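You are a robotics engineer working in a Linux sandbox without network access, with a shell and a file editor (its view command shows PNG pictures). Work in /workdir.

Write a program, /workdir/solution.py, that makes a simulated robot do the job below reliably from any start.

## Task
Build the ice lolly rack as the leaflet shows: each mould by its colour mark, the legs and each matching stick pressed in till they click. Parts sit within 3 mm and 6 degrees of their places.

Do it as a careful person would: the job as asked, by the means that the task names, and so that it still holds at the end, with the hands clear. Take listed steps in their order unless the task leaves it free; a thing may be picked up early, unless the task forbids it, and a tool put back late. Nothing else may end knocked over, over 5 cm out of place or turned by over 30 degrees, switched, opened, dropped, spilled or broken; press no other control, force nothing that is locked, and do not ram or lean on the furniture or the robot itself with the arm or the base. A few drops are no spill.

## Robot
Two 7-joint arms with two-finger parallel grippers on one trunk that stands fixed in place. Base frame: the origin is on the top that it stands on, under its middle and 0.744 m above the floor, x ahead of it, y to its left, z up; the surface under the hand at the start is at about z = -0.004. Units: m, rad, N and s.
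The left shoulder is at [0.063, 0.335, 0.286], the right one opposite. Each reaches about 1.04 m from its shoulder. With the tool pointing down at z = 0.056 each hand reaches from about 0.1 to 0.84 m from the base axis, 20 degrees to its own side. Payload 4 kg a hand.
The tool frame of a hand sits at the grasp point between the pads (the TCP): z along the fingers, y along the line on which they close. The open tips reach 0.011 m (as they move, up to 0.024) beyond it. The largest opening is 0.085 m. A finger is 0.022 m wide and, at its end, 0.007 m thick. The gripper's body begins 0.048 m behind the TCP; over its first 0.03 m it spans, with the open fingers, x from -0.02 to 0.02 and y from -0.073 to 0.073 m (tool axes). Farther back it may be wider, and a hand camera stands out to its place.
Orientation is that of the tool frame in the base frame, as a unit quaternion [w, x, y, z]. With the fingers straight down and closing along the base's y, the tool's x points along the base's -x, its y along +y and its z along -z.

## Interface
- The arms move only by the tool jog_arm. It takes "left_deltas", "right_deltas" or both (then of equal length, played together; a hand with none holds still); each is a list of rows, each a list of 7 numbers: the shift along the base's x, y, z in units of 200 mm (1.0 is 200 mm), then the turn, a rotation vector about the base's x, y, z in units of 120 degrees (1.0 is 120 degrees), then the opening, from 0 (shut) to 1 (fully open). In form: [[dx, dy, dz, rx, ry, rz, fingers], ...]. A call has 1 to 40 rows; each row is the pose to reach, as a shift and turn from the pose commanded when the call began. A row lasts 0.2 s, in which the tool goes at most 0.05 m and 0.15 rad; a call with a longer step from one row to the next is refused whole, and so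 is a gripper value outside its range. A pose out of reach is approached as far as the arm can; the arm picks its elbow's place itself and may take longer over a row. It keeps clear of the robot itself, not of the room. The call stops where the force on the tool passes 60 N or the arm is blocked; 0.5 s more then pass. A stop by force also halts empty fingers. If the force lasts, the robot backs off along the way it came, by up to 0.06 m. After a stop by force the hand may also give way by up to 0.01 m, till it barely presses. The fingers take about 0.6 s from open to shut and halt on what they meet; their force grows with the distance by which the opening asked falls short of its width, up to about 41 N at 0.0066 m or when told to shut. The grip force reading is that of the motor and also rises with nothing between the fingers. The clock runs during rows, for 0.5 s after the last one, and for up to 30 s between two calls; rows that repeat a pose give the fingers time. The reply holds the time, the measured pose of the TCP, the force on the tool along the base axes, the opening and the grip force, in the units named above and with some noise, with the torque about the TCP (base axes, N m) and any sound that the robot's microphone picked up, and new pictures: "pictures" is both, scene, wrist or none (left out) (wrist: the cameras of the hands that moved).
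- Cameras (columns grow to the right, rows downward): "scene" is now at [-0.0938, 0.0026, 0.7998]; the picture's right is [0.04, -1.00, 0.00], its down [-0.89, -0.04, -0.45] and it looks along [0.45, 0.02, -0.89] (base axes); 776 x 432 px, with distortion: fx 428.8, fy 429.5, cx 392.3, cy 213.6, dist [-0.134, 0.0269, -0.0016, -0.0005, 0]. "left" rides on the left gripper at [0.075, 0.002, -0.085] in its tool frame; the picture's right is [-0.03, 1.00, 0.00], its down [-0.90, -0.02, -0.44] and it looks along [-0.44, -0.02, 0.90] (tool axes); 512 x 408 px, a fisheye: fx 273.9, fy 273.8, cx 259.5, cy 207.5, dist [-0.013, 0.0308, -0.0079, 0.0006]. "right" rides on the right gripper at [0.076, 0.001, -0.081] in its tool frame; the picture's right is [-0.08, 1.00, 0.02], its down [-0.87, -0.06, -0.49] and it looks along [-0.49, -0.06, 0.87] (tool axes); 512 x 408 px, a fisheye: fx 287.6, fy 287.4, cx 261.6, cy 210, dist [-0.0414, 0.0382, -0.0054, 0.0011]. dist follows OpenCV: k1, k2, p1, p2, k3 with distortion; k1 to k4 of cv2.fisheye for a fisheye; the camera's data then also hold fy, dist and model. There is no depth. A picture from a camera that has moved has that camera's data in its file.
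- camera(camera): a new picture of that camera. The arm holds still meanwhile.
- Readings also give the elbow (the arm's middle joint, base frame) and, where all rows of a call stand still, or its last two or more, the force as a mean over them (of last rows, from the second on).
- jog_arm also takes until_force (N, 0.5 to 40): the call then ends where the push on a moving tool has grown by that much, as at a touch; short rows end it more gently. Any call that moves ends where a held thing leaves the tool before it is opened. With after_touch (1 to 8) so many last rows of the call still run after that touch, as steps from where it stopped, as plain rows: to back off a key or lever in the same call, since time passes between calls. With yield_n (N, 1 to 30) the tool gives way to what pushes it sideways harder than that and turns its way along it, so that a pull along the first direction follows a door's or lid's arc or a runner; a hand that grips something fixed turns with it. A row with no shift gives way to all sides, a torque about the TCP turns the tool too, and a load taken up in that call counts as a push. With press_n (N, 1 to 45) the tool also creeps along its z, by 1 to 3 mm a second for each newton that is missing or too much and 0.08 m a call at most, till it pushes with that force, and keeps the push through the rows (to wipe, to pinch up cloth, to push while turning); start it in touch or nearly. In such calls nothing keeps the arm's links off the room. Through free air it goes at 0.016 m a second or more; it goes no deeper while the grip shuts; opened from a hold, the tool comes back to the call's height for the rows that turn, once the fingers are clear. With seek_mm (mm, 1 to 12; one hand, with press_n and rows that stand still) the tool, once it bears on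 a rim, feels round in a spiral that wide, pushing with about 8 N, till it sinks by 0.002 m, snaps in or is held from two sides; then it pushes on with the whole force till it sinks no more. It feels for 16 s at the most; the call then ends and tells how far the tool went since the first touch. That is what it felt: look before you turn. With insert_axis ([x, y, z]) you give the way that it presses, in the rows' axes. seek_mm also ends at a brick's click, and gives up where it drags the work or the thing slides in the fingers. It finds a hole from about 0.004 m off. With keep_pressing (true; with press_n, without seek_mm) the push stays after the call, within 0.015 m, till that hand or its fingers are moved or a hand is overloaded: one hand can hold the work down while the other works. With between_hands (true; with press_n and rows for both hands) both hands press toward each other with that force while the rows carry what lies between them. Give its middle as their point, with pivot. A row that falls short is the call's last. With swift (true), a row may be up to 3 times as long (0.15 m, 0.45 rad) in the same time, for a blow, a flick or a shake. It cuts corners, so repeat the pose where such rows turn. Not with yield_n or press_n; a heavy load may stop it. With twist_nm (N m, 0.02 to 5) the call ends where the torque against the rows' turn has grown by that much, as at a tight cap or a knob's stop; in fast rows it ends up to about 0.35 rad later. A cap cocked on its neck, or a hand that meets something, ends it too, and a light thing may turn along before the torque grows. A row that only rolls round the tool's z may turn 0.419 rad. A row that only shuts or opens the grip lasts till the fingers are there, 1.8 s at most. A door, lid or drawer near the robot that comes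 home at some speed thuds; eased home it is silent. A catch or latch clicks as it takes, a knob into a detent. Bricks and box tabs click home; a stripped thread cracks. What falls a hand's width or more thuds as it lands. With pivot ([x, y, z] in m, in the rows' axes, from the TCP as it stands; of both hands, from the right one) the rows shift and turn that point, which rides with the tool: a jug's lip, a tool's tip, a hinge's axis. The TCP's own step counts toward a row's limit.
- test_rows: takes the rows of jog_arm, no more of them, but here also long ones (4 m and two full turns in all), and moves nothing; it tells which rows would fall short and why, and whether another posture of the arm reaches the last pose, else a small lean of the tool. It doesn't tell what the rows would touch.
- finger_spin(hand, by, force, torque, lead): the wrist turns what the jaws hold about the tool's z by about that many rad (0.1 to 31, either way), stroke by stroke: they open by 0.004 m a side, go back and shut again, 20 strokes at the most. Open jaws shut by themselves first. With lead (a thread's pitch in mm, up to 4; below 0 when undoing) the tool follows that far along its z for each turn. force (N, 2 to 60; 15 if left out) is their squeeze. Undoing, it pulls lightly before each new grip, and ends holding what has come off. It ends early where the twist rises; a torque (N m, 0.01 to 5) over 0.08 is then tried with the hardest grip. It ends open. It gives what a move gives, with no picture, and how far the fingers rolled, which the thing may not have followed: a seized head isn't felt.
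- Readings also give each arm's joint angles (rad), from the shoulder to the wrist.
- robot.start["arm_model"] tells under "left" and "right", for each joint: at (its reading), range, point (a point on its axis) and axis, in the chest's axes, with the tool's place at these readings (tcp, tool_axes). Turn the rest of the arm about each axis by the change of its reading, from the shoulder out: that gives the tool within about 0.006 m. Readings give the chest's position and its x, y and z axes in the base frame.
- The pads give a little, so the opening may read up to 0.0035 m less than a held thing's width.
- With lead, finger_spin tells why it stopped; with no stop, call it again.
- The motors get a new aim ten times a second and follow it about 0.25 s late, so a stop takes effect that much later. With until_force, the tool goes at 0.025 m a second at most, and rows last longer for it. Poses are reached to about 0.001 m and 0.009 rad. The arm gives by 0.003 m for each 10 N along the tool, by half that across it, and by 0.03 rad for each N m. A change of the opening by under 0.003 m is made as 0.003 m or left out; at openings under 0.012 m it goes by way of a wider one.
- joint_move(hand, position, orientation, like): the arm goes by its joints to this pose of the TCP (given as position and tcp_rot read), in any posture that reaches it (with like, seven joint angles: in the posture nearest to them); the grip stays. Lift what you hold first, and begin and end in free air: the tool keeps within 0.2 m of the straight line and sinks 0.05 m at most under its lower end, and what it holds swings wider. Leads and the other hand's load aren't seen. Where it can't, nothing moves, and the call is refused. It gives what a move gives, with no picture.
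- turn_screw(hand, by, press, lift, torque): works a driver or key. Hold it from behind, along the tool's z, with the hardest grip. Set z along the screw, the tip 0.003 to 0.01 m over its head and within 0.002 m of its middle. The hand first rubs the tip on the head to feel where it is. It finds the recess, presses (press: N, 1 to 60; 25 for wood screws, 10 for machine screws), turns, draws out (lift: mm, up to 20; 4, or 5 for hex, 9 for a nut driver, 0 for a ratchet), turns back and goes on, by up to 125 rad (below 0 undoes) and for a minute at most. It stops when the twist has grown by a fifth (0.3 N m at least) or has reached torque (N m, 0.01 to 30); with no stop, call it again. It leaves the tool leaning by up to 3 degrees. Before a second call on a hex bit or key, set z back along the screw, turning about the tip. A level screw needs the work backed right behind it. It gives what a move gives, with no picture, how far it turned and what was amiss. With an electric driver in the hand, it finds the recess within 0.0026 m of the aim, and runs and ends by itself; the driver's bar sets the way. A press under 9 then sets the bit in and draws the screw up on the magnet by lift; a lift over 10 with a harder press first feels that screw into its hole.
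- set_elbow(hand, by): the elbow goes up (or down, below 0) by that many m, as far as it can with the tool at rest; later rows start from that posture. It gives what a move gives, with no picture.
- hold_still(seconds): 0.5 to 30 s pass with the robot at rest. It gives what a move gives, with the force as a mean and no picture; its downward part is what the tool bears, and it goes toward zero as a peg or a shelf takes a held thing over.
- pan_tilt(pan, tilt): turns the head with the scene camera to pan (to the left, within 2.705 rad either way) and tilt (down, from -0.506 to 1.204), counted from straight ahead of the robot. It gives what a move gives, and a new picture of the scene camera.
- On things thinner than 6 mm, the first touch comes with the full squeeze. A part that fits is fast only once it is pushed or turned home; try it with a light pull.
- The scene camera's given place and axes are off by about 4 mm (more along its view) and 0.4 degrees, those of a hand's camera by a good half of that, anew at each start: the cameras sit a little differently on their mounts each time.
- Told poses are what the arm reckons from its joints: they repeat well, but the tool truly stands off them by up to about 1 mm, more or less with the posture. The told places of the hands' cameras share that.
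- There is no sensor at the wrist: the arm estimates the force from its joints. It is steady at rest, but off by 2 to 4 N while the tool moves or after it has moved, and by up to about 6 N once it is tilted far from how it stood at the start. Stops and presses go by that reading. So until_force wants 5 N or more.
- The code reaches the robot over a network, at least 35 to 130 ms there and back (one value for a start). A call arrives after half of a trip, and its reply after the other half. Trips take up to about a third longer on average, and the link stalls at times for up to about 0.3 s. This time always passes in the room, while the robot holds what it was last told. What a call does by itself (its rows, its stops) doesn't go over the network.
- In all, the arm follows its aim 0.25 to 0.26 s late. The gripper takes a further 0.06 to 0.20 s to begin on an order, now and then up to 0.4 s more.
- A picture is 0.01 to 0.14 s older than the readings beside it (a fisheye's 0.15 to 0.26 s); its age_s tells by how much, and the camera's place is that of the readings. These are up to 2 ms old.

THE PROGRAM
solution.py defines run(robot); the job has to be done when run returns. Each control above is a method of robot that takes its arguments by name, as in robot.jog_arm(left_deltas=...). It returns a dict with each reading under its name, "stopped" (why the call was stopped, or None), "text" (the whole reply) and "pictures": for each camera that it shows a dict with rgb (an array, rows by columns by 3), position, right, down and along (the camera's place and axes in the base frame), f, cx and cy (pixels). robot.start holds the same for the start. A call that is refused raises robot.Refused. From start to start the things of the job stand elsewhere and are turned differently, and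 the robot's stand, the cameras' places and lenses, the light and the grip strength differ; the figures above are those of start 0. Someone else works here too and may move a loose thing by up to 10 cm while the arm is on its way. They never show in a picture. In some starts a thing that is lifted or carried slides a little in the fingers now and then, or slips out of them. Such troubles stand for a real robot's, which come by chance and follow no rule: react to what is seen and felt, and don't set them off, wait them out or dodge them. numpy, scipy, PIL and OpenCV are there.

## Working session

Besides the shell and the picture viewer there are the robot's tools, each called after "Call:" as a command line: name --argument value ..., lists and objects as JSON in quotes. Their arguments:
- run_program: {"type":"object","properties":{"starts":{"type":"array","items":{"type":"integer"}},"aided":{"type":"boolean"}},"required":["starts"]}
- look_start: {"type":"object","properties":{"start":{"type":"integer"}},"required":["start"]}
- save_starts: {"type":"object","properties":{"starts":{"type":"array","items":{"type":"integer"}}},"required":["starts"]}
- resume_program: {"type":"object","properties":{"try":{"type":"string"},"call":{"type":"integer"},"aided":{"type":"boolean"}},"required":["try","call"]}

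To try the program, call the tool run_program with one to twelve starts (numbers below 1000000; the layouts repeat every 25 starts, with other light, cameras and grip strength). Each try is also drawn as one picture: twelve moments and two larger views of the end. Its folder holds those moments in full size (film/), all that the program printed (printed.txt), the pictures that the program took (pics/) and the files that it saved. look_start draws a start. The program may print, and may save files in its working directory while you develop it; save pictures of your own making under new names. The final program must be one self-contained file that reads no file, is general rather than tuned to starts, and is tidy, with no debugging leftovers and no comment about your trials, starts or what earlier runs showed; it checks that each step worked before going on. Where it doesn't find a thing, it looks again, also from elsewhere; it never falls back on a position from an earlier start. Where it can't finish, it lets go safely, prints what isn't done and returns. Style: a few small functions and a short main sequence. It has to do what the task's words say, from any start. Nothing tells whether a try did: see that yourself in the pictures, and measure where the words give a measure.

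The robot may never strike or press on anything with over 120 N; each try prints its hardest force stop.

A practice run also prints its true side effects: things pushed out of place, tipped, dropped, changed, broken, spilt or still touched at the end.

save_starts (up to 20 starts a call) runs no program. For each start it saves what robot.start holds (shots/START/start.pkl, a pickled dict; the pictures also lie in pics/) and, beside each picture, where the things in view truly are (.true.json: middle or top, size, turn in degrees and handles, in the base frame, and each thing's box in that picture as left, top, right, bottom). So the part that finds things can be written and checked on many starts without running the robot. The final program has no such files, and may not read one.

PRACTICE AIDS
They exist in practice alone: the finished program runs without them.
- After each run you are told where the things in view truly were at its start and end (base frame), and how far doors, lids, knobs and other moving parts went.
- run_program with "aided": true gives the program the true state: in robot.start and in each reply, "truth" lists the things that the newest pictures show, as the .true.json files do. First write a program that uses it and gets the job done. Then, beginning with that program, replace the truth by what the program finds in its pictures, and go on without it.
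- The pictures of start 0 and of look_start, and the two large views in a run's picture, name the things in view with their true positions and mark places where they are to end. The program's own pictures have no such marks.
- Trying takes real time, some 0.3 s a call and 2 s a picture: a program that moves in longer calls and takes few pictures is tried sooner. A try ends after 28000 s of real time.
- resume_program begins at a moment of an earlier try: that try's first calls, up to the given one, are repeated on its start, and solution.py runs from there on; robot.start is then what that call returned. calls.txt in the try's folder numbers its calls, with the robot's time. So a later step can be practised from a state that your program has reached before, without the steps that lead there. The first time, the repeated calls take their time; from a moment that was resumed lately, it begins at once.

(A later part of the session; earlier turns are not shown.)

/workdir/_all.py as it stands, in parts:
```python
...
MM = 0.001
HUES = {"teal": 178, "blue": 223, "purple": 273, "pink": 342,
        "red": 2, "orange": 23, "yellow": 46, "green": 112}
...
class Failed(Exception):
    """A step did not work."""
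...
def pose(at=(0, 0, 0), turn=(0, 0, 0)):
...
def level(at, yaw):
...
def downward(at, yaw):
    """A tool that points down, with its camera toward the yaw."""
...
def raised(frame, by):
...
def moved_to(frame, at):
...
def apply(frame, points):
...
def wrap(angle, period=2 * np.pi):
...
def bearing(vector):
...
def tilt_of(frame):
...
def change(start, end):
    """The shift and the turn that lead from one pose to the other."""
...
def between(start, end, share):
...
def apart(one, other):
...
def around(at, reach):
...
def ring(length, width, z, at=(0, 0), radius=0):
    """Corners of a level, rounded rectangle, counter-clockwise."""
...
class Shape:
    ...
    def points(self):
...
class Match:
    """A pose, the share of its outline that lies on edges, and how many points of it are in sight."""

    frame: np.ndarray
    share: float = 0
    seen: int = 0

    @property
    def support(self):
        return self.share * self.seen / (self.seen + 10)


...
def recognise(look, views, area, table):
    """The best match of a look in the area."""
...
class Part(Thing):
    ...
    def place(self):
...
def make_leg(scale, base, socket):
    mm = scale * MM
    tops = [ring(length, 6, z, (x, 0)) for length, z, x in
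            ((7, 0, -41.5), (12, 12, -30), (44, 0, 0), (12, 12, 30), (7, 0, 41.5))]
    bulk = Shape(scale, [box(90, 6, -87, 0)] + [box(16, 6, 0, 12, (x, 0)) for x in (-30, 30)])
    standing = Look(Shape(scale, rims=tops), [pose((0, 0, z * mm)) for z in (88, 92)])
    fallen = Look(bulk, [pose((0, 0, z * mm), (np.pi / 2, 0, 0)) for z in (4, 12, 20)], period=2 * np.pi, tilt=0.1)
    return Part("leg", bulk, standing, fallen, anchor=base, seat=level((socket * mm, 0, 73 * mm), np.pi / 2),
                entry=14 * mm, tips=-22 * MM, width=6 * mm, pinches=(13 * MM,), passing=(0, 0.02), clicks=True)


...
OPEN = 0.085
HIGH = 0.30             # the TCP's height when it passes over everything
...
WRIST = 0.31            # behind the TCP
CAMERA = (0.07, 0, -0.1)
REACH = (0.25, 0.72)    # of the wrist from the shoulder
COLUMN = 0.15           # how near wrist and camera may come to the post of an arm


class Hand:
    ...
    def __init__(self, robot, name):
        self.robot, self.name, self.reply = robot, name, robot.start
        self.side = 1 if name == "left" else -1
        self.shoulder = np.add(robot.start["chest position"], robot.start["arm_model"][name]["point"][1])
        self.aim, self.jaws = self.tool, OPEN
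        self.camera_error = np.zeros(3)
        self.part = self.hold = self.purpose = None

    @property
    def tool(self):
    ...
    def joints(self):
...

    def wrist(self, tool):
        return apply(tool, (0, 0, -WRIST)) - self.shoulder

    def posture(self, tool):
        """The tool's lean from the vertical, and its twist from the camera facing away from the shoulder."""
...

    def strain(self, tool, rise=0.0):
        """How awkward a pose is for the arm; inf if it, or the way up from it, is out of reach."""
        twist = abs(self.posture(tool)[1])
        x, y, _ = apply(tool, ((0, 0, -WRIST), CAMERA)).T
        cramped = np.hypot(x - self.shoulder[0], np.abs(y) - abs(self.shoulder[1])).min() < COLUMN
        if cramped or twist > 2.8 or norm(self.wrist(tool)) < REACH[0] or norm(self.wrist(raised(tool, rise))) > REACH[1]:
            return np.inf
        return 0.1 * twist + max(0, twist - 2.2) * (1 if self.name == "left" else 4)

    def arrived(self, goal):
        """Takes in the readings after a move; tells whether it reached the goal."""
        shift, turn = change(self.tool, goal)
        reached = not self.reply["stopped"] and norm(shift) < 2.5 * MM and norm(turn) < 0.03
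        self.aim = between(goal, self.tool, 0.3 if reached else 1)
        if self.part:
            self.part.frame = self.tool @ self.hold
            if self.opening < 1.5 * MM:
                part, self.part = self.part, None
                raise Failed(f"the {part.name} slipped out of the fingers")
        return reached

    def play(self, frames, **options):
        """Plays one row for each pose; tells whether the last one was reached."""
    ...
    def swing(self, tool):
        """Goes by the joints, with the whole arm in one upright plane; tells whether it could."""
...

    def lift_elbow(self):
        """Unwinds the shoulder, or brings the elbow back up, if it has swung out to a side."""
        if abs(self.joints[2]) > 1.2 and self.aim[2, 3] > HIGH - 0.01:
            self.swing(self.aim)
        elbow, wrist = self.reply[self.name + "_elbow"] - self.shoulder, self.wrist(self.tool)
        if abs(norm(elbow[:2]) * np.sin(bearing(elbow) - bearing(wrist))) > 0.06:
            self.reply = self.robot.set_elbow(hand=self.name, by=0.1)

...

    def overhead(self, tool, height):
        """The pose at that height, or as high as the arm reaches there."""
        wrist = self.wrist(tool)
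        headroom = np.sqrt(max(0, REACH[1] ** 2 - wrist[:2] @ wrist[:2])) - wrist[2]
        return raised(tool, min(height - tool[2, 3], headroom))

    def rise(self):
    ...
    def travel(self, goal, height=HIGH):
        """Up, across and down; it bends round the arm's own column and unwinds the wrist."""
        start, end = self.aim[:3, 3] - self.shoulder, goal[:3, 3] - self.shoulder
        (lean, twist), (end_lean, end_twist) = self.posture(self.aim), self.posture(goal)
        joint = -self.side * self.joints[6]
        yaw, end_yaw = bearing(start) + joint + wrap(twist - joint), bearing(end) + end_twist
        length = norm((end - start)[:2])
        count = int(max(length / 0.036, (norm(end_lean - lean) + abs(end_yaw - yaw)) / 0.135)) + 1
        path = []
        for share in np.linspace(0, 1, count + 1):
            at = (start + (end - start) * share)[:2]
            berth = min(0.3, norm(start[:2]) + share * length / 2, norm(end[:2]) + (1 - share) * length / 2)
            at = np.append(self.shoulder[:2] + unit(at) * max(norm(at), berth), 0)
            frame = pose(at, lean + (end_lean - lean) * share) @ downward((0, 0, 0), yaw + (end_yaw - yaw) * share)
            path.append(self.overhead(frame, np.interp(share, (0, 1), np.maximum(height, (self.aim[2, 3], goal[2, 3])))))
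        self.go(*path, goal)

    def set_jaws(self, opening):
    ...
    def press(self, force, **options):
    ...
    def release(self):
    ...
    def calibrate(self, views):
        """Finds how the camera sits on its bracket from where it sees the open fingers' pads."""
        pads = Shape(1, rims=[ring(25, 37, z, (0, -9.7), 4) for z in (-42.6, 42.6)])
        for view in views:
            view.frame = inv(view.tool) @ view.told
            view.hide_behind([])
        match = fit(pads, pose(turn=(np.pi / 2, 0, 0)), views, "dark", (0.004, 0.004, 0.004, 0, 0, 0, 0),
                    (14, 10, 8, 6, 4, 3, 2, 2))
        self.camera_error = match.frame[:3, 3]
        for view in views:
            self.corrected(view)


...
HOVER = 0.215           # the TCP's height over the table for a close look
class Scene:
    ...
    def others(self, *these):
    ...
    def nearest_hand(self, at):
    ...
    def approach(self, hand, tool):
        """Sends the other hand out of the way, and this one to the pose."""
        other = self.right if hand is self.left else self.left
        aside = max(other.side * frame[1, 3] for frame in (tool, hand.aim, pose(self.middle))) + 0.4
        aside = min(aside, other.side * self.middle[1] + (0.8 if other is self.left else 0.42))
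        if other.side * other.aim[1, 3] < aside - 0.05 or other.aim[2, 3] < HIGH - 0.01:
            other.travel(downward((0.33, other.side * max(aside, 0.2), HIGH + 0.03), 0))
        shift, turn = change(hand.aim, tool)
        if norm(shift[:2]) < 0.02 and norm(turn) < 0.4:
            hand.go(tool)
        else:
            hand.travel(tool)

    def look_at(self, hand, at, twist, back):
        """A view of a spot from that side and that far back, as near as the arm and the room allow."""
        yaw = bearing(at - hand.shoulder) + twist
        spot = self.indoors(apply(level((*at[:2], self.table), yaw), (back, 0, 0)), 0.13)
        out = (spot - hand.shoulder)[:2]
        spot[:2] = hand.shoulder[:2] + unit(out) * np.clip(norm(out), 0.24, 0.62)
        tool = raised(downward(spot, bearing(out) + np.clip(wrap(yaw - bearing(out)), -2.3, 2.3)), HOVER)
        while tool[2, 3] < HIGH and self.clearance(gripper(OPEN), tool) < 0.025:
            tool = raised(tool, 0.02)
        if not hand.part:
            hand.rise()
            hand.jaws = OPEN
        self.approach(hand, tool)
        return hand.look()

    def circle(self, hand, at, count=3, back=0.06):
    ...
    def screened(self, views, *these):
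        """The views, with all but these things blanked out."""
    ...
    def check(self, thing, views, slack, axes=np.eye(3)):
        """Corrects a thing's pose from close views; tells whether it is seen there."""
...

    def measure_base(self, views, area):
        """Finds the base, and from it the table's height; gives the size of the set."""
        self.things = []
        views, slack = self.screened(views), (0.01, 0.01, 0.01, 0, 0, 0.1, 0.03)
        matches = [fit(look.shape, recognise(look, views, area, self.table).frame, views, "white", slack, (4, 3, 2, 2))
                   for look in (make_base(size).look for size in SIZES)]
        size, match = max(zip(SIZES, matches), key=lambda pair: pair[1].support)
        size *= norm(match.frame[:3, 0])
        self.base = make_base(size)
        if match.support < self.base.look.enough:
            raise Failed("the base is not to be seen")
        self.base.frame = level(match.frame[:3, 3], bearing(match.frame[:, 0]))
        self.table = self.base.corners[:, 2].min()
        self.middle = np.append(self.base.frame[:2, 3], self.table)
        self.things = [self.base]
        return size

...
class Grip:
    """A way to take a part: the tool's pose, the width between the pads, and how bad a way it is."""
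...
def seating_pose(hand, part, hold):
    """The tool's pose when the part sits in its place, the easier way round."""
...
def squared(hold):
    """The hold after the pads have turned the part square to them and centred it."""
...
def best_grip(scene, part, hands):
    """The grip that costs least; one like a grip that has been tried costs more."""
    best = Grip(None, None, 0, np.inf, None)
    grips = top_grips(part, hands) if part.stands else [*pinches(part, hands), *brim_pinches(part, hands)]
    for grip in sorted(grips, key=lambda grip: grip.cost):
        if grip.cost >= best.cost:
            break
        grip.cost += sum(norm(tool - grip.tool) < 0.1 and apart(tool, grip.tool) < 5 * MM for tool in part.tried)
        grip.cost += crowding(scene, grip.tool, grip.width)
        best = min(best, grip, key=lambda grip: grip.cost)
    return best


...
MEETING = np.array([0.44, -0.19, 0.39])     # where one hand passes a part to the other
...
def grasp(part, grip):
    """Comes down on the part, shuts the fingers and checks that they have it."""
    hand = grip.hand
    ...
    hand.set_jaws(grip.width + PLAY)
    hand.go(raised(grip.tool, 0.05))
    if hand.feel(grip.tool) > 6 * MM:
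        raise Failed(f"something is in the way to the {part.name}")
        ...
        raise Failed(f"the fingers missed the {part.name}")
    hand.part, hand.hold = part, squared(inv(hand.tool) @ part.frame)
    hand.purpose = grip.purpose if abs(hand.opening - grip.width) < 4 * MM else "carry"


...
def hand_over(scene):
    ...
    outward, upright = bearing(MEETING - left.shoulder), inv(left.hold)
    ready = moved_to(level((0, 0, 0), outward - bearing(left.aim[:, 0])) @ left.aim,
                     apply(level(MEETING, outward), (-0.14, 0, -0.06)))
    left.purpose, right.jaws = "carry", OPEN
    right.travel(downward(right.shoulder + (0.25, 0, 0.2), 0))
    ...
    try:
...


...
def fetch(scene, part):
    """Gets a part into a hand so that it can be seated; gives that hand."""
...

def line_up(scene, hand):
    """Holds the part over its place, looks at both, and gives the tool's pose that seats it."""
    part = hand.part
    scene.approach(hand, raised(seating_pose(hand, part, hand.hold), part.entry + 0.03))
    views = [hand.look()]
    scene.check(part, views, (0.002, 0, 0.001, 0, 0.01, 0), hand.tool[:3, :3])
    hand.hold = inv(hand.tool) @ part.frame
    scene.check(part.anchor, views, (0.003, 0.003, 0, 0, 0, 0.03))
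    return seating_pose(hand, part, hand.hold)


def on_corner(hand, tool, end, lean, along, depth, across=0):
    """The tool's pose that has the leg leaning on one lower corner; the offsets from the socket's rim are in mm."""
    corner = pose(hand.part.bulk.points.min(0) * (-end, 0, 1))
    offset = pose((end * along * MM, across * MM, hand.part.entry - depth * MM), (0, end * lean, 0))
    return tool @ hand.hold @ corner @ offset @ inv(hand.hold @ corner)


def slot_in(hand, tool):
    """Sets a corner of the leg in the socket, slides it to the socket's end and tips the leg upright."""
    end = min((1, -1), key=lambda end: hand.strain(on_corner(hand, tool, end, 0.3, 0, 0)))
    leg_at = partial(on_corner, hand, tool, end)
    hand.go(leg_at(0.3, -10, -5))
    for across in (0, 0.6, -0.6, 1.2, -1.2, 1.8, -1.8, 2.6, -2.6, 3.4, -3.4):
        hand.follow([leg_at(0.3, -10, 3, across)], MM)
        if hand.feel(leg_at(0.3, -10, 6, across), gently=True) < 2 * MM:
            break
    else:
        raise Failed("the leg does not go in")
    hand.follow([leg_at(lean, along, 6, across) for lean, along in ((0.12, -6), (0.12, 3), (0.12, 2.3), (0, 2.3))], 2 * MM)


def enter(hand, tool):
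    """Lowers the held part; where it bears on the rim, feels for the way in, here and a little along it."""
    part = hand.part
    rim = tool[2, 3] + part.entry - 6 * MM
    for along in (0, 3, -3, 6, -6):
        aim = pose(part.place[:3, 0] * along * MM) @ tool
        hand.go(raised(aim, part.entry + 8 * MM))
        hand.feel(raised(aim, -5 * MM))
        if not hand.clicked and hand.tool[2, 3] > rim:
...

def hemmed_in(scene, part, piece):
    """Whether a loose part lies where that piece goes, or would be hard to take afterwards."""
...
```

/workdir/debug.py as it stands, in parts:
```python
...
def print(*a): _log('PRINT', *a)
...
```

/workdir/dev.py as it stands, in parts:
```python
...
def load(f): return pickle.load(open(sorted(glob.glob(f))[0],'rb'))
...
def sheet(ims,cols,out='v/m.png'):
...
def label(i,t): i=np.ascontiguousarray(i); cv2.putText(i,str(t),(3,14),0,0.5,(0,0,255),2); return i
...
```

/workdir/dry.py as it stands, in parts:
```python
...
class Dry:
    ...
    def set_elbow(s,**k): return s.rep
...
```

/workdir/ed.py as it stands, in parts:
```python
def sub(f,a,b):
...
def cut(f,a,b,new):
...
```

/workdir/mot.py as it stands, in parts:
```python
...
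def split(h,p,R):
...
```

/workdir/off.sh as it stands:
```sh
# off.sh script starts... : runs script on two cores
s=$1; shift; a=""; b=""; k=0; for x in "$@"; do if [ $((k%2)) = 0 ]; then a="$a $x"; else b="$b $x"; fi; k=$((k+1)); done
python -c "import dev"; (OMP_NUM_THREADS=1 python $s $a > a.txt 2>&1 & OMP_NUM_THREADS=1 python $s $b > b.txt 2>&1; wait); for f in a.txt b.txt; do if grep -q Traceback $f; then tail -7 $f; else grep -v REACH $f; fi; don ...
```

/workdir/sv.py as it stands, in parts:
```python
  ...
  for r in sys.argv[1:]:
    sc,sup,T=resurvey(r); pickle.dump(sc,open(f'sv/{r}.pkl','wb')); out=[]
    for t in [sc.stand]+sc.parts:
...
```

```bash
cd /workdir
cat lg.sh; grep -n "BUILD_IN green stick" runs/021_start124/log.txt | head -1; awk '/BUILD_IN green stick/{f=1} f' runs/021_start124/log.txt | head -34 | cut -c1-230 | grep -v -E "fit|view"
```

```text
# lg.sh run from to : log lines between call numbers
awk -v a=$2 -v b=$3 '{n=substr($1,2)+0; if(n>=a&&n<=b)print}' /workdir/runs/$1*/log.txt | grep -v "${4:-zzzz}" | cut -c1-${5:-200}
473:[599 1302] BUILD_IN green stick
[599 1302] BUILD_IN green stick
[599 1302]   grip green stick left (391.8,183.7,113.0 yaw 9.2 tilt 171.5) w 11.0 cost 0.36 crowd 0.01 seat at [ 0.  0. 14.] 0.0s
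[604 1314]   grip green stick left (392.2,183.9,114.2 yaw 9.5 tilt 171.1) w 11.0 cost 0.35 crowd 0.00 seat at [ 0.  0. 14.] 0.0s
[608 1321]    left {'until_force': 8} pos [0.3924, 0.1839, 0.1143] F [-0.3, 0.8, 2.7] open 0.0208 heard None None
[609 1323]   grasped green stick 0.0109 expected 0.011
[611 1326] LINE_UP left
[613 1334]    left {} pos [0.3087, -0.2768, 0.2271] F [-1.1, 8.9, 2.3] open 0.0176 heard None the force on the tool passed its limit at 91 N (the readings are from after the stop)
[613 1334]    SHORT left want (304.7,-304.7,256.5 yaw 180.0 tilt 170.4) got (308.7,-276.8,227.1 yaw -174.4 tilt 171.7) [1.087, 1.101, -0.286, 0.311, 0.136, 1.826, 1.847] ["left joints allow a turn about the tool's z of: [1.222, -5
[613 1334] PRINT the left arm did not get where it should; trying again
[614 1335]    SHORT left want (308.7,-276.8,199.4 yaw -174.4 tilt 171.7) got (308.6,-275.8,226.8 yaw -174.5 tilt 172.2) [1.077, 1.07, -0.29, 0.38, 0.136, 1.773, 1.843] ["left joints allow a turn about the tool's z of: [1.222, -5.0
[614 1335] PRINT the left arm did not get where it should; trying again
[615 1336]    SHORT left want (308.6,-275.8,214.2 yaw -174.5 tilt 172.2) got (309.4,-276.4,223.7 yaw -174.4 tilt 172.5) [1.075, 1.065, -0.29, 0.401, 0.138, 1.754, 1.841] ["left joints allow a turn about the tool's z of: [1.222, -5
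[616 1337]    SHORT left want (308.6,-275.8,214.2 yaw -174.5 tilt 172.2) got (309.9,-276.5,223.5 yaw -174.4 tilt 172.5) [1.072, 1.061, -0.291, 0.41, 0.136, 1.745, 1.841] ["left joints allow a turn about the tool's z of: [1.222, -5
[616 1337] PRINT the left arm did not get where it should; trying again
[617 1338]    left {} pos [0.3093, -0.2707, 0.2262] F [-1.6, 11.7, 9.7] open 0.0136 heard None the force on the tool passed its limit at 71 N (the readings are from after the stop)
[617 1338]    SHORT left want (309.9,-276.5,217.0 yaw -174.4 tilt 172.5) got (309.3,-270.7,226.2 yaw -174.4 tilt 172.0) [1.087, 1.089, -0.283, 0.339, 0.148, 1.822, 1.845] ["left joints allow a turn about the tool's z of: [1.222, -
[617 1338] PRINT the left arm did not get where it should; trying again
[618 1339]    SHORT left want (309.3,-270.7,203.8 yaw -174.4 tilt 172.0) got (309.8,-270.9,225.8 yaw -174.4 tilt 172.4) [1.08, 1.07, -0.286, 0.382, 0.148, 1.787, 1.843] ["left joints allow a turn about the tool's z of: [1.222, -5.
[618 1339] PRINT the left arm did not get where it should; trying again
[619 1340]    SHORT left want (309.8,-270.9,212.3 yaw -174.4 tilt 172.4) got (310.4,-271.2,224.7 yaw -174.4 tilt 172.7) [1.08, 1.065, -0.284, 0.398, 0.15, 1.773, 1.84] ["left joints allow a turn about the tool's z of: [1.222, -5.0
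[620 1341]    left {} pos [0.3099, -0.2673, 0.2256] F [-3.0, 12.4, 8.9] open 0.0112 heard None the force on the tool passed its limit at 70 N (the readings are from after the stop)
[620 1341]    SHORT left want (309.8,-270.9,212.3 yaw -174.4 tilt 172.4) got (309.9,-267.3,225.6 yaw -174.3 tilt 172.2) [1.096, 1.093, -0.274, 0.33, 0.162, 1.838, 1.843] ["left joints allow a turn about the tool's z of: [1.222, -5
[620 1341] PRINT stopped, as the left arm did not get where it should; not built in: green stick
[621 1342]    SHORT left want (309.9,-267.3,200.4 yaw -174.3 tilt 172.2) got (310.8,-267.4,225.1 yaw -174.3 tilt 172.9) [1.087, 1.068, -0.279, 0.386, 0.162, 1.794, 1.84] ["left joints allow a turn about the tool's z of: [1.222, -5
[621 1342] PRINT the left arm did not get where it should; trying again
[622 1343]    SHORT left want (310.8,-267.4,212.0 yaw -174.3 tilt 172.9) got (311.0,-267.7,224.6 yaw -174.3 tilt 173.2) [1.084, 1.059, -0.279, 0.408, 0.162, 1.773, 1.836] ["left joints allow a turn about the tool's z of: [1.222, -
[623 1344]    left {} pos [0.3101, -0.2656, 0.225] F [-1.8, 7.5, 4.3] open 0.0112 heard None the force on the tool passed its limit at 70 N (the readings are from after the stop)
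[623 1344]    SHORT left want (310.8,-267.4,212.0 yaw -174.3 tilt 172.9) got (310.1,-265.6,225.0 yaw -174.4 tilt 172.7) [1.098, 1.082, -0.274, 0.356, 0.173, 1.822, 1.841] ["left joints allow a turn about the tool's z of: [1.222, -
[623 1344] PRINT the left arm did not get where it should; trying again
[624 1345]    SHORT left want (310.1,-265.6,205.2 yaw -174.4 tilt 172.7) got (311.0,-264.8,224.7 yaw -174.4 tilt 173.1) [1.087, 1.059, -0.279, 0.408, 0.169, 1.784, 1.838] ["left joints allow a turn about the tool's z of: [1.222, -
[625 1346]    SHORT left want (310.1,-265.6,205.2 yaw -174.4 tilt 172.7) got (311.7,-262.7,221.0 yaw -174.4 tilt 172.6) [1.096, 1.075, -0.271, 0.382, 0.178, 1.808, 1.838] ["left joints allow a turn about the tool's z of: [1.222, -
```

```bash
cd /workdir && grep -n -E "ELBOW|blocked|SHORT|limit" runs/021_start119/log.txt | head -8 | cut -c1-330; grep -c set_elbow runs/021_start1*/log.txt | tr '\n' ' '; grep -h set_elbow runs/021_start119/log.txt | grep right | head -12 | cut -c1-140; grep -E "SHORT" runs/021_start122/log.txt | head -3 | cut -c1-220;  grep -E "SHORT" runs/021_start113/log.txt | head -3 | cut -c1-220; python -c "
import pickle
for s in (19,22):
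    S=pickle.load(open(f'shots/{s}/start.pkl','rb')); print([S[h+k] for h in ('left','right') for k in ('_position','_joint angles','_elbow')])"
```

```text
141:[168 403]    right {} pos [0.3954, -0.2786, 0.2608] F [-0.2, 0.7, -0.8] open 0.0849 heard None the arm was blocked (upper arm on something outside)
142:[168 403]    ELBOW [0.1341, -0.4051, 0.693] [ 0.3629  0.1374 -0.0092]
143:[168 403]    SHORT right want (395.3,-277.3,205.8 yaw 86.5 tilt 180.0) got (395.4,-278.6,260.8 yaw 87.1 tilt 179.1) [-0.712, 0.267, -1.07, 1.861, 0.271, 1.159, 1.068] ["right joints allow a turn about the tool's z of: [4.363, -2.967]", 'the right upper arm leant on something, up to 46 N', 'hardest press of base, trunk or arm
148:[171 407]    ELBOW [0.1611, -0.3979, 0.6889] [ 0.3629  0.1374 -0.0092]
149:[172 408]    ELBOW [0.1611, -0.3979, 0.6889] [ 0.3629  0.1374 -0.0092]
326:[406 855]    SHORT left want (564.8,474.3,82.0 yaw -2.7 tilt 167.4) got (566.5,474.3,85.6 yaw -2.9 tilt 167.5) [-0.227, 0.878, 0.033, 1.253, 0.044, 1.22, 0.281] ["left joints allow a turn about the tool's z of: [3.316, -4.014]", 'hardest press of base, trunk or arm so far: 38 N', 'stops so far: 1']
327:[407 856]    SHORT left want (564.8,474.3,82.0 yaw -2.7 tilt 167.4) got (566.4,474.4,85.7 yaw -2.5 tilt 167.8) [-0.227, 0.874, 0.033, 1.258, 0.04, 1.213, 0.278] ["left joints allow a turn about the tool's z of: [3.316, -4.014]", 'hardest press of base, trunk or arm so far: 38 N', 'stops so far: 1']
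329:[408 858]    SHORT left want (566.4,474.4,300.0 yaw -2.5 tilt 167.8) got (562.9,473.5,292.6 yaw -2.4 tilt 167.4) [-0.229, 0.707, 0.038, 0.901, 0.042, 1.745, 0.305] ["left joints allow a turn about the tool's z of: [3.142, -3.84]", 'hardest press of base, trunk or arm so far: 38 N', 'stops so far: 1']
runs/021_start113/log.txt:21 runs/021_start114/log.txt:20 runs/021_start117/log.txt:9 runs/021_start118/log.txt:11 runs/021_start119/log.txt:14 runs/021_start120/log.txt:6 runs/021_start121/log.txt:15 runs/021_start122/log.txt:11 runs/021_start123/log.txt:10 runs/021_start124/log.txt:10 [82 206]    set_elbow right [0.2879, -0.2099, 0.6191] -> [0.292, -0.281, 0.6343] [ 0.5 -0.1 -0.3] None
[89 223]    set_elbow right [0.3221, -0.357, 0.6142] -> [0.2852, -0.2862, 0.638] [ 0.1 -0.2  0.1] None
[169 404]    set_elbow right [0.1341, -0.4051, 0.693] -> [0.1269, -0.3851, 0.6981] [-0.3 -0.2 -0.6] None
[173 409]    set_elbow right [0.1611, -0.3979, 0.6889] -> [0.154, -0.3719, 0.6939] [ 0.1 -0.2 -0.5] None
[186 434]    set_elbow right [0.269, -0.1301, 0.5919] -> [0.211, -0.118, 0.616] [-0.3 -0.2 -0.2] None
[213 485]    set_elbow right [0.259, -0.0958, 0.5729] -> [0.2359, -0.0852, 0.5788] [0.  0.  0.3] None
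[281 611]    set_elbow right [0.2299, -0.146, 0.6239] -> [0.2069, -0.1359, 0.6289] [0.  0.  0.2] None
[4 27]    SHORT left want (398.4,399.2,318.0 yaw -87.7 tilt 180.0) got (400.8,391.9,317.4 yaw -101.8 tilt 179.7) [0.665, 1.065, 2.262, 1.749, -0.869, 2.053, -3.061] ['left hand out of reach, approached as far as the arm 
[6 48]    SHORT left want (390.1,421.8,318.7 yaw 121.4 tilt 179.8) got (390.4,420.3,317.8 yaw 127.2 tilt 179.7) [-1.016, 1.11, -2.204, 1.712, 0.955, 2.047, 3.06] ['left hand out of reach, approached as far as the arm can
[467 1116]    SHORT left want (485.0,406.2,36.2 yaw 158.7 tilt 167.4) got (485.9,402.8,41.3 yaw 158.6 tilt 167.4) [0.087, 0.785, 0.305, 1.693, -0.143, 0.888, -2.515] ["left joints allow a turn about the tool's z of: [6.2
[401 839]    SHORT left want (358.2,-76.3,330.0 yaw -54.3 tilt 154.8) got (348.7,-48.1,328.2 yaw -50.6 tilt 155.7) [0.864, 0.764, -0.136, 0.749, 0.066, 2.056, -0.082] ['left hand out of reach, approached as far as the ar
[[0.3881, 0.3812, 0.3335], [1.831, -0.635, 1.269, 1.742, 0.604, 1.606, 2.536], [0.132, 0.564, 0.6281], [0.3746, -0.0333, 0.292], [0.672, 0.318, -0.11, 1.525, 0.035, 1.3, 2.354], [0.1659, -0.2531, 0.6858]]
[[0.4466, 0.4229, 0.3133], [0.293, 0.244, 0.691, 1.606, -0.164, 1.349, -2.726], [0.1629, 0.3059, 0.6929], [0.374, -0.0445, 0.3453], [0.632, 0.274, -0.141, 1.415, 0.037, 1.452, 2.368], [0.1539, -0.268, 0.6911]]
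```

```bash
cd /workdir && head -14 runs/021_start122/log.txt | cut -c1-170; grep -E "ELBOW" runs/0{18,19,21}*/log.txt | cut -d: -f1 | uniq -c; sh lg.sh 021_start119 400 407 "fit" 170; python - <<'E'
import pickle
for s in range(25):
    S=pickle.load(open(f'/workdir/shots/{s}/start.pkl','rb')); print(s,[round(S[h+'_joint angles'][k],1) for h in ('left','right') for k in (1,2,6)],end=' ')
E
```

```text
[3 24]    joint_move left [1.99, -0.581, 1.449, 1.723, 0.578, 1.51, 2.538] -> [0.103, 0.12, 0.176, 1.703, -0.019, 1.318, -3.065] [-0.1 -0.4  0. ] None
[4 27]    SHORT left want (398.4,399.2,318.0 yaw -87.7 tilt 180.0) got (400.8,391.9,317.4 yaw -101.8 tilt 179.7) [0.665, 1.065, 2.262, 1.749, -0.869, 2.053, -3.061] ['lef
[4 27] PRINT the left arm did not get where it should; trying again
[5 43]    joint_move left [0.665, 1.065, 2.262, 1.749, -0.869, 2.053, -3.061] -> [-0.106, 0.094, 0.082, 1.726, -0.005, 1.316, 1.963] [ 0.5 -0.3  0.4] None
[6 48]    SHORT left want (390.1,421.8,318.7 yaw 121.4 tilt 179.8) got (390.4,420.3,317.8 yaw 127.2 tilt 179.7) [-1.016, 1.11, -2.204, 1.712, 0.955, 2.047, 3.06] ['left h
[6 48] PRINT the left arm did not get where it should; trying again
[7 63]    joint_move left [-1.016, 1.11, -2.204, 1.712, 0.955, 2.047, 3.06] -> [-0.358, 0.091, -0.094, 1.731, 0.007, 1.318, -1.955] [-0.2  0.  -0.2] None
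[9 85]    joint_move left [0.817, 0.628, 1.894, 1.763, -0.599, 1.599, -3.053] -> [-0.293, 0.086, 0.031, 1.731, -0.007, 1.325, 2.429] [-0.6  0.5 -0. ] None
[11 89]   view 1 left (379.8,449.6,320.4 yaw -15.7 tilt 179.7)
[13 93]   view 2 left (380.0,149.6,319.7 yaw 41.5 tilt 180.0)
[13 93] calib left [ 3.3616 -2.2476 -1.3321]
[16 99]   view 3 right (379.8,-300.0,320.5 yaw -16.6 tilt 179.7)
[18 102]   view 4 right (379.5,-49.6,319.7 yaw -73.7 tilt 179.9)
[18 102] calib right [ 1.3092 -2.1793  1.4278]
      3 runs/021_start119/log.txt
[400 843]   view 73 left (590.8,473.8,206.0 yaw 82.7 tilt 179.7)
[403 850]   view 74 left (590.8,473.9,205.9 yaw -3.0 tilt 179.7)
[403 850]   grip purple stick left (564.8,474.3,32.0 yaw -2.7 tilt 167.4) w 15.0 cost 2.14 crowd 1.81 pass at [ -0.  -9. -29.] 0.3s
[406 855]    SHORT left want (564.8,474.3,82.0 yaw -2.7 tilt 167.4) got (566.5,474.3,85.6 yaw -2.9 tilt 167.5) [-0.227, 0.878, 0.033, 1.253, 0.044, 1.22, 0.281] ["left jo
[407 856]    SHORT left want (564.8,474.3,82.0 yaw -2.7 tilt 167.4) got (566.4,474.4,85.7 yaw -2.5 tilt 167.8) [-0.227, 0.874, 0.033, 1.258, 0.04, 1.213, 0.278] ["left jo
[407 856] PRINT the left arm did not get where it should; trying again
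0 [0.5, -0.2, 2.4, 0.6, -1.5, 2.5] 1 [-0.7, 1.4, 2.4, 0.3, -0.1, 2.3] 2 [0.6, 0.0, 2.3, 0.5, 0.5, -2.4] 3 [-0.4, 1.3, 2.5, 0.6, -0.5, 2.5] 4 [0.8, -0.6, 2.3, 0.5, 0.7, -2.5] 5 [0.7, -0.3, 2.5, 0.5, 0.8, -2.5] 6 [0.6, -1.5, 2.5, 0.3, -0.7, 2.5] 7 [0.4, 0.4, -2.1, 0.4, -0.8, 2.4] 8 [0.4, 0.0, -2.1, 0.6, -0.5, 2.5] 9 [0.4, -0.7, 2.7, 0.4, -0.6, 2.4] 10 [0.5, -0.4, 2.1, 0.3, 1.1, -2.4] 11 [0.4, 1.1, -2.5, 0.6, -0.5, 2.5] 12 [0.4, 1.1, -2.6, 0.6, -0.5, 2.5] 13 [0.9, 0.0, 2.4, 0.2, 0.3, -1.8] 14 [-0.8, 1.4, 2.3, 0.4, -0.5, 2.4] 15 [0.3, -0.5, 2.9, 0.4, -0.7, 2.4] 16 [0.5, 1.2, -2.3, 0.5, -0.4, 2.4] 17 [-0.8, 1.2, 2.0, 0.4, -0.6, 2.4] 18 [0.4, -0.9, 2.6, 0.4, -0.5, 2.4] 19 [-0.6, 1.3, 2.5, 0.3, -0.1, 2.4] 20 [0.7, -0.2, 2.5, 0.5, 0.5, -1.7] 21 [0.7, -0.3, 2.4, 0.5, 0.9, -2.4] 22 [0.2, 0.7, -2.7, 0.3, -0.1, 2.4] 23 [0.4, -0.5, 2.4, -0.5, 1.2, 2.3] 24 [0.5, -0.0, 2.3, 0.2, 0.3, -2.4] 
```

```bash
cd /workdir
python - <<'E'
from ed import sub, cut
# ---- hand
sub('p4_','''COLUMN = 0.15           # how near wrist and camera may come to the post of an arm
''','''COLUMN = 0.15           # how near wrist and camera may come to the post of an arm
TOO_HARD = 12           # the strain of a pose, or cost of a grip, that is not tried
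''')
sub('p4_','''        self.part = self.hold = self.purpose = None
''','''        self.part = self.hold = self.purpose = None
        self.clicked = False
''')
cut('p4_','''    @property
    def clicked(self):''','''    def wrist(self''','')
cut('p4_','''    def strain(self''','''    def arrived(self''','''    def strain(self, tool, rise=0.0):
        """How awkward a pose, and the way up from it, is for the arm; it grows steeply out of reach."""
        twist, near, far = abs(self.posture(tool)[1]), norm(self.wrist(tool)), norm(self.wrist(raised(tool, rise)))
        x, y, _ = apply(tool, ((0, 0, -WRIST), CAMERA)).T
        posts = np.hypot(x - self.shoulder[0], np.abs(y) - abs(self.shoulder[1])).min()
        beyond = max(0, COLUMN - posts, REACH[0] - near, far - REACH[1], (twist - 2.8) / 5)
        wound = max(0, twist - 2.2) * (1 if self.name == "left" else 4)
        return 0.1 * twist + wound + 40 * max(0, far + 0.04 - REACH[1]) + 2000 * beyond

''')
sub('p4_','''        self.aim = between(goal, self.tool, 0.3 if reached else 1)
''','''        self.aim = between(goal, self.tool, 0.3 if reached else 1)
        self.clicked |= any(sound in str(self.reply.get("heard")) for sound in ("snap", "click"))
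''')
cut('p4_','''    def lift_elbow(self''','''    def overhead(self''','''    def unwind(self):
        """Brings the arm, however it stands, into an upright plane, with the wrist clear of its stops."""
        at, twist = self.aim[:3, 3], np.clip(-self.side * self.joints[6], -2, 2)
        self.swing(downward(at, bearing(at - self.shoulder) + twist))

    def lift_elbow(self):
        """Brings the elbow back up if it has swung out to a side; the right one has a wall beside it."""
        elbow, wrist = self.reply[self.name + "_elbow"] - self.shoulder, self.wrist(self.tool)
        leftward = norm(elbow[:2]) * np.sin(bearing(elbow) - bearing(wrist))
        if abs(self.joints[2]) > 1.2 or abs(leftward) > 0.06 or (self.name == "right" and leftward < -0.025):
            if self.aim[2, 3] < HIGH - 0.01 or not self.swing(self.aim):
                self.reply = self.robot.set_elbow(hand=self.name, by=0.1)

    def follow(self, goals, stride=0.045, **options):
        """Goes straight from goal to goal; tells whether it got to the end."""
        frames = []
        for start, goal in zip([self.aim] + goals, goals):
            shift, turn = change(start, goal)
            count = int(max(norm(shift) / stride, norm(turn) / 0.14)) + 1
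            frames += [between(start, goal, (k + 1) / count) for k in range(count)]
        return all(self.play([*stretch, stretch[-1]], **options) for stretch in np.array_split(frames, len(frames) // 39 + 1))

    def go(self, *goals):
        """Moves through free air."""
        if self.follow(list(goals)):
            return
        if self.reply["stopped"] or apart(self.tool, goals[-1]) > 0.02 or not self.follow([goals[-1]]):
            raise Failed(f"the {self.name} arm did not get where it should")

    def feel(self, goal):
        """Comes down till the goal or a touch, slower toward the end; gives the distance that is left."""
        near = raised(goal, 0.018)
        if self.aim[2, 3] < near[2, 3] + 3 * MM or self.follow([near], 5 * MM, until_force=8):
            self.follow([goal], MM, until_force=6)
        return apart(self.tool, goal)

    def rub(self, goal):
        """Aims at a pose while the tool bears on something; gives how far it stays above it."""
        self.play([between(self.aim, goal, 0.5), goal, goal])
        self.aim = goal
        return self.tool[2, 3] - goal[2, 3]

''')
sub('p4_','''        return raised(tool, min(height - tool[2, 3], headroom))
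''','''        return raised(tool, min(height - tool[2, 3], max(headroom, 0)))
''')
sub('p4_','''        start, end = self.aim[:3, 3] - self.shoulder, goal[:3, 3] - self.shoulder
''','''        if norm(self.wrist(goal)) > REACH[1] + 6 * MM:
            raise Failed(f"the {self.name} arm does not reach that far")
        start, end = self.aim[:3, 3] - self.shoulder, goal[:3, 3] - self.shoulder
''')
sub('p4_','''        self.go(*path, goal)
''','''        for stretch in np.array_split(path, len(path) // 13 + 1):
            self.go(*stretch)
            self.lift_elbow()
        self.go(goal)
''')
sub('p4_','ring(25, 37, z, (0, -9.7), 4)','ring(25, 37, z, (1, -9.7), 4)')
# ---- scene
sub('p5_','''            hand.jaws = OPEN
            for y, twist in''','''            hand.unwind()
            hand.jaws = OPEN
            for y, twist in''')
sub('p5_','''    def measure_base(self''','''    def find_rack(self):
        """Looks from all round where the rack stands, by its base or, once that is on, its plate."""
        top, slack = self.plate if self.plate.built else self.base, (0.004, 0.004, 0, 0, 0, 0.03)
        at = top.frame[:3, 3]
        views = self.circle(self.nearest_hand(at), at)
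        if not self.check(top, views, slack):
            look = replace(top.look, rests=[moved_to(top.frame, at * (0, 0, 1))], tilt=0)
            bare = self.screened(views, *(thing for thing in self.things if thing.built))
            match = recognise(look, bare, around(at, 0.13), 0)
            if match.support < 0.2:
                raise Failed("the rack is not to be seen")
            self.shift(self.base, match.frame @ inv(top.frame))
            self.check(top, views, slack)

    def measure_base(self''')
# ---- grips
sub('p6_','best = Grip(None, None, 0, np.inf, None)','best = Grip(None, None, 0, TOO_HARD, None)')
# ---- job
sub('p7_','''    hand.go(raised(grip.tool, 0.05))
''','')
sub('p7_','''    hand.part, hand.hold = part, squared(inv(hand.tool) @ part.frame)
''','''    hand.part, hand.hold, hand.clicked = part, squared(inv(hand.tool) @ part.frame), False
''')
sub('p7_','''    ready = moved_to(level((0, 0, 0), outward - bearing(left.aim[:, 0])) @ left.aim,
                     apply(level(MEETING, outward), (-0.14, 0, -0.06)))
''','''    ready = downward(apply(level(MEETING, outward), (-0.14, 0, -0.06)), outward)
''')
cut('p7_','def line_up(','def hemmed_in(','''def line_up(scene, hand):
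    """Holds the part beside its place and looks at both, then over it; gives the tool's pose that seats it."""
    part, above = hand.part, hand.part.entry + 0.03
    tool = seating_pose(hand, part, hand.hold)
    scene.approach(hand, moved_to(tool, apply(level(tool[:3, 3], bearing(tool[:, 0])), (-0.03, 0.022, above))))
    views = [hand.look()]
    if part not in scene.legs:      # seen edge-on, a leg does not show how it sits in the fingers
        scene.check(part, views, (0.0007, 0.0003, 0.006, 0, part.look.tilt, 0), hand.tool[:3, :3])
        hand.hold = inv(hand.tool) @ part.frame
    if not scene.check(part.anchor, views, (0.003, 0.003, 0, 0, 0, 0.03)) and part is not scene.plate:
        scene.find_rack()
    tool = seating_pose(hand, part, hand.hold)
    scene.approach(hand, raised(tool, above))
    return tool


def leaning(hand, tool, end, lean, along, height, across=0):
    """The tool's pose that leans the leg to one end; at offsets of 0, that corner is a little way into the socket."""
    half, _, foot = -hand.part.bulk.points.min(0)
    pivot = hand.hold @ pose((end * half, 0, 6 * MM - foot))
    return tool @ pivot @ pose((end * along, across, hand.part.entry - 6 * MM + height), (0, end * lean, 0)) @ inv(pivot)


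def slot_in(hand, tool):
    """Rubs one corner of the leg across the socket till it drops in, slides it to the end and rights the leg."""
    end = min((1, -1), key=lambda end: hand.strain(leaning(hand, tool, end, 0.3, 0, 0)))
    corner_at = partial(leaning, hand, tool, end, 0.3, -0.01)
    hand.go(corner_at(0.02))
    height, across = hand.feel(corner_at(0)), 0
    if height > 2 * MM:
        strokes = np.r_[1:6, 2:-6:-1] * 1.5 * MM
        if not any(hand.rub(corner_at(height - 2.5 * MM, across)) < 1.2 * MM for across in strokes):
            raise Failed("the leg does not go in")
        height, across = height - 6 * MM, apply(inv(tool @ hand.hold) @ hand.part.frame, (0, 0, -0.1))[1]
        hand.feel(corner_at(height, across))
    for lean, along in ((0.15, -6 * MM), (0.15, 1.5 * MM), (0, 1.5 * MM)):
        hand.follow([leaning(hand, tool, end, lean, along, height, across)], 1.5 * MM, until_force=12)
    if tilt_of(hand.part.frame) > 0.03:
        raise Failed("the leg jams")


def lower_in(hand, tool):
    """Lowers the held part into its place; where it bears on a rim, feels round for the way in."""
    part = hand.part
    short = hand.feel(raised(tool, -4 * MM)) - 4 * MM
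    on_rim = not (hand.clicked or 0.018 < short < 0.05) if part.clicks else short > 6 * MM
    if on_rim:
        hand.press(10, seek_mm=7)
    if hand.tool[2, 3] - tool[2, 3] > max(part.entry - 0.015, 6 * MM):
        raise Failed(f"the {part.name} does not go in")


def press_home(hand):
    """Presses harder and harder till the part clicks, and eases off."""
    for force in (18, 30, 45):
        if not hand.clicked:
            hand.press(force)
    hand.press(1)


def sits_well(scene, hand, part):
    """Looks whether a part that does not click stands square in its place."""
    hand.jaws = OPEN
    hand.go(hand.overhead(hand.aim, scene.table + HOVER))
    views, tilt = [hand.look()], part.look.tilt / 3
    if part.anchor is scene.plate:
        scene.check(part.anchor, views, (0.003, 0.003, 0, 0, 0, 0.03))
    seen = scene.check(part, views, (0.003, 0.003, 0.1 * tilt, tilt, tilt, 0.1))
    shift, turn = change(part.place, part.frame)
    return seen and norm(shift) < 5 * MM and abs(wrap(turn[2], np.pi)) < 0.08 and tilt_of(part.frame) < 0.03


def build_in(scene, part):
    """Fetches a part, puts it in its place, lets go and checks that it sits."""
    if part is scene.plate:
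        scene.find_rack()
    hand = fetch(scene, part)
    (slot_in if part in scene.legs else lower_in)(hand, line_up(scene, hand))
    if part.clicks:
        press_home(hand)
    part.built, part.frame = hand.clicked, part.place
    hand.release()
    part.built = hand.clicked if part.clicks else sits_well(scene, hand, part)
    if not part.built:
        raise Failed(f"the {part.name} did not go home")


''')
sub('p5_','norm(shift[:2]) < 0.02 and norm(turn) < 0.4','norm(shift[:2]) < 0.05 and norm(turn) < 0.4')
sub('p3_','tips=-22 * MM','tips=-28 * MM')
E
cat ed.py dev.py
```

```text
def sub(f,a,b):
    import glob
    f=glob.glob('/workdir/'+f+'*.py')[0]; s=open(f).read()
    assert s.count(a)==1,(f,s.count(a),a); open(f,'w').write(s.replace(a,b))
def cut(f,a,b,new):
    import glob; f=glob.glob('/workdir/'+f+'*.py')[0]; s=open(f).read(); i=s.index(a); j=len(s) if b is None else s.index(b,i); open(f,'w').write(s[:i]+new+s[j:])
import glob,pickle,sys,time,os
src=''.join(open(f).read()+'\n\n' for f in sorted(glob.glob('/workdir/p[0-9]_*.py')))
if open('/workdir/_all.py').read()!=src: open('/workdir/_all.tmp%d'%os.getpid(),'w').write(src); os.replace('/workdir/_all.tmp%d'%os.getpid(),'/workdir/_all.py')
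from _all import *
np.set_printoptions(suppress=True,precision=4,linewidth=200)
def load(f): return pickle.load(open(sorted(glob.glob(f))[0],'rb'))
def told(P):
    T=np.eye(4); T[:3,:3]=Rotation.from_matrix(np.column_stack([P['right'],P['down'],P['along']])).as_matrix(); T[:3,3]=P['position']; return T
def tool(P):
    T=np.eye(4); T[:3,3],T[:3,:3]=P['tool']; return T
def draw(view,items,scale=2,gain=130):
    i=cv2.resize(np.clip(view.rgb*gain,0,255).astype(np.uint8)[...,::-1],None,fx=scale,fy=scale,interpolation=cv2.INTER_CUBIC).copy()
    for shape,frame in items:
        p=apply(frame,shape.outline(apply(inv(frame),view.frame[:3,3]))[0]); uv=view.project(p); ok=view.sees(p,uv)
        for (u,v),k in zip((uv+0.5)*scale-0.5,ok):
            if abs(u)<5000 and abs(v)<5000: cv2.circle(i,(int(round(u)),int(round(v))),1 if scale>1.5 else 0,(0,255,255) if k else (255,0,255),-1)
    return i
def sheet(ims,cols,out='v/m.png'):
    h=max(i.shape[0] for i in ims); w=max(i.shape[1] for i in ims); M=np.zeros(((len(ims)+cols-1)//cols*h,cols*w,3),np.uint8)
    for k,i in enumerate(ims): M[k//cols*h:k//cols*h+i.shape[0],k%cols*w:k%cols*w+i.shape[1]]=i if i.ndim==3 else i[...,None]
    cv2.imwrite(out,M)
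def label(i,t): i=np.ascontiguousarray(i); cv2.putText(i,str(t),(3,14),0,0.5,(0,0,255),2); return i
GOOD=[s for s in range(100,125) if s not in (114,117,122)]
```

```bash
cd /workdir
cat > t26.py <<'E'
# top-view sketches of lying sticks near the stand (from the survey state)
from rp import *
ims=[]
for r in sys.argv[1:]:
    sc=pickle.load(open(f'sv/{r}.pkl','rb')); S=inv(sc.stand.frame); im=np.full((330,300,3),255,np.uint8)
    def px(p): q=apply(S,p); return np.column_stack([150+q[:,0]*650,110-q[:,1]*650]).astype(np.int32)
    for t in [replace(sc.site,frame=sc.site.place)]+sc.others():
        c=t.name.split()[0]; col=tuple(int(v) for v in cv2.cvtColor(np.uint8([[[HUES[c]//2,255,220]]]),cv2.COLOR_HSV2BGR)[0,0]) if c in HUES else (90,90,90)
        for so in t.bulk.solids: cv2.polylines(im,[cv2.convexHull(px(apply(t.frame,so.hull.points)))],True,col,1)
    for h in sc.hands: cv2.circle(im,tuple(int(v) for v in px(h.shoulder[None])[0]),5,(0,0,0),-1)
    ims.append(label(im,r))
sheet(ims,5)
E
sh off.sh sv.py $(seq 100 124); python t26.py 100 101 104 106 107 108 109 110 111 112 114 115 116 118 119 120 121 122 123 124
```

```text
Still running in the background as job /tmp/bash_jobs.1000/6e0a4d8dd41e (pid 6923).
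```

View /workdir/v/m.png

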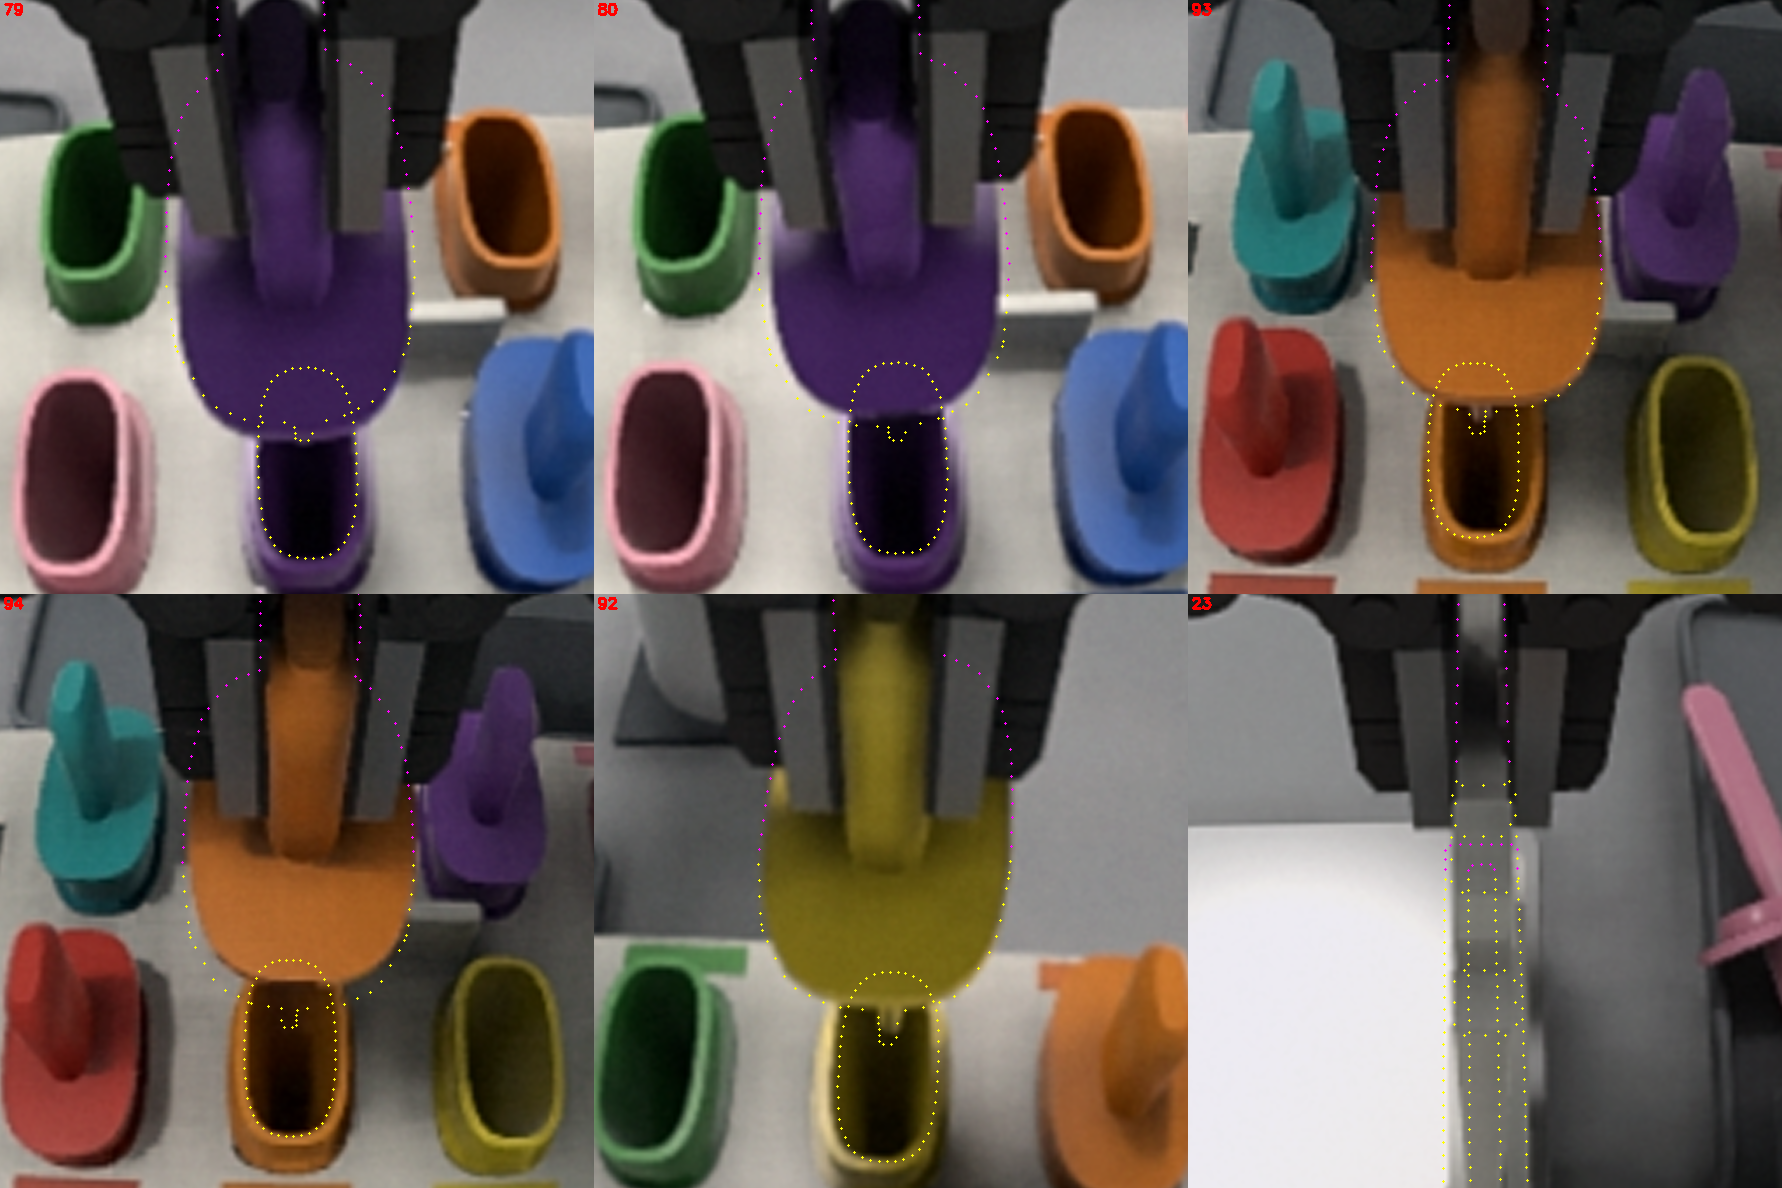

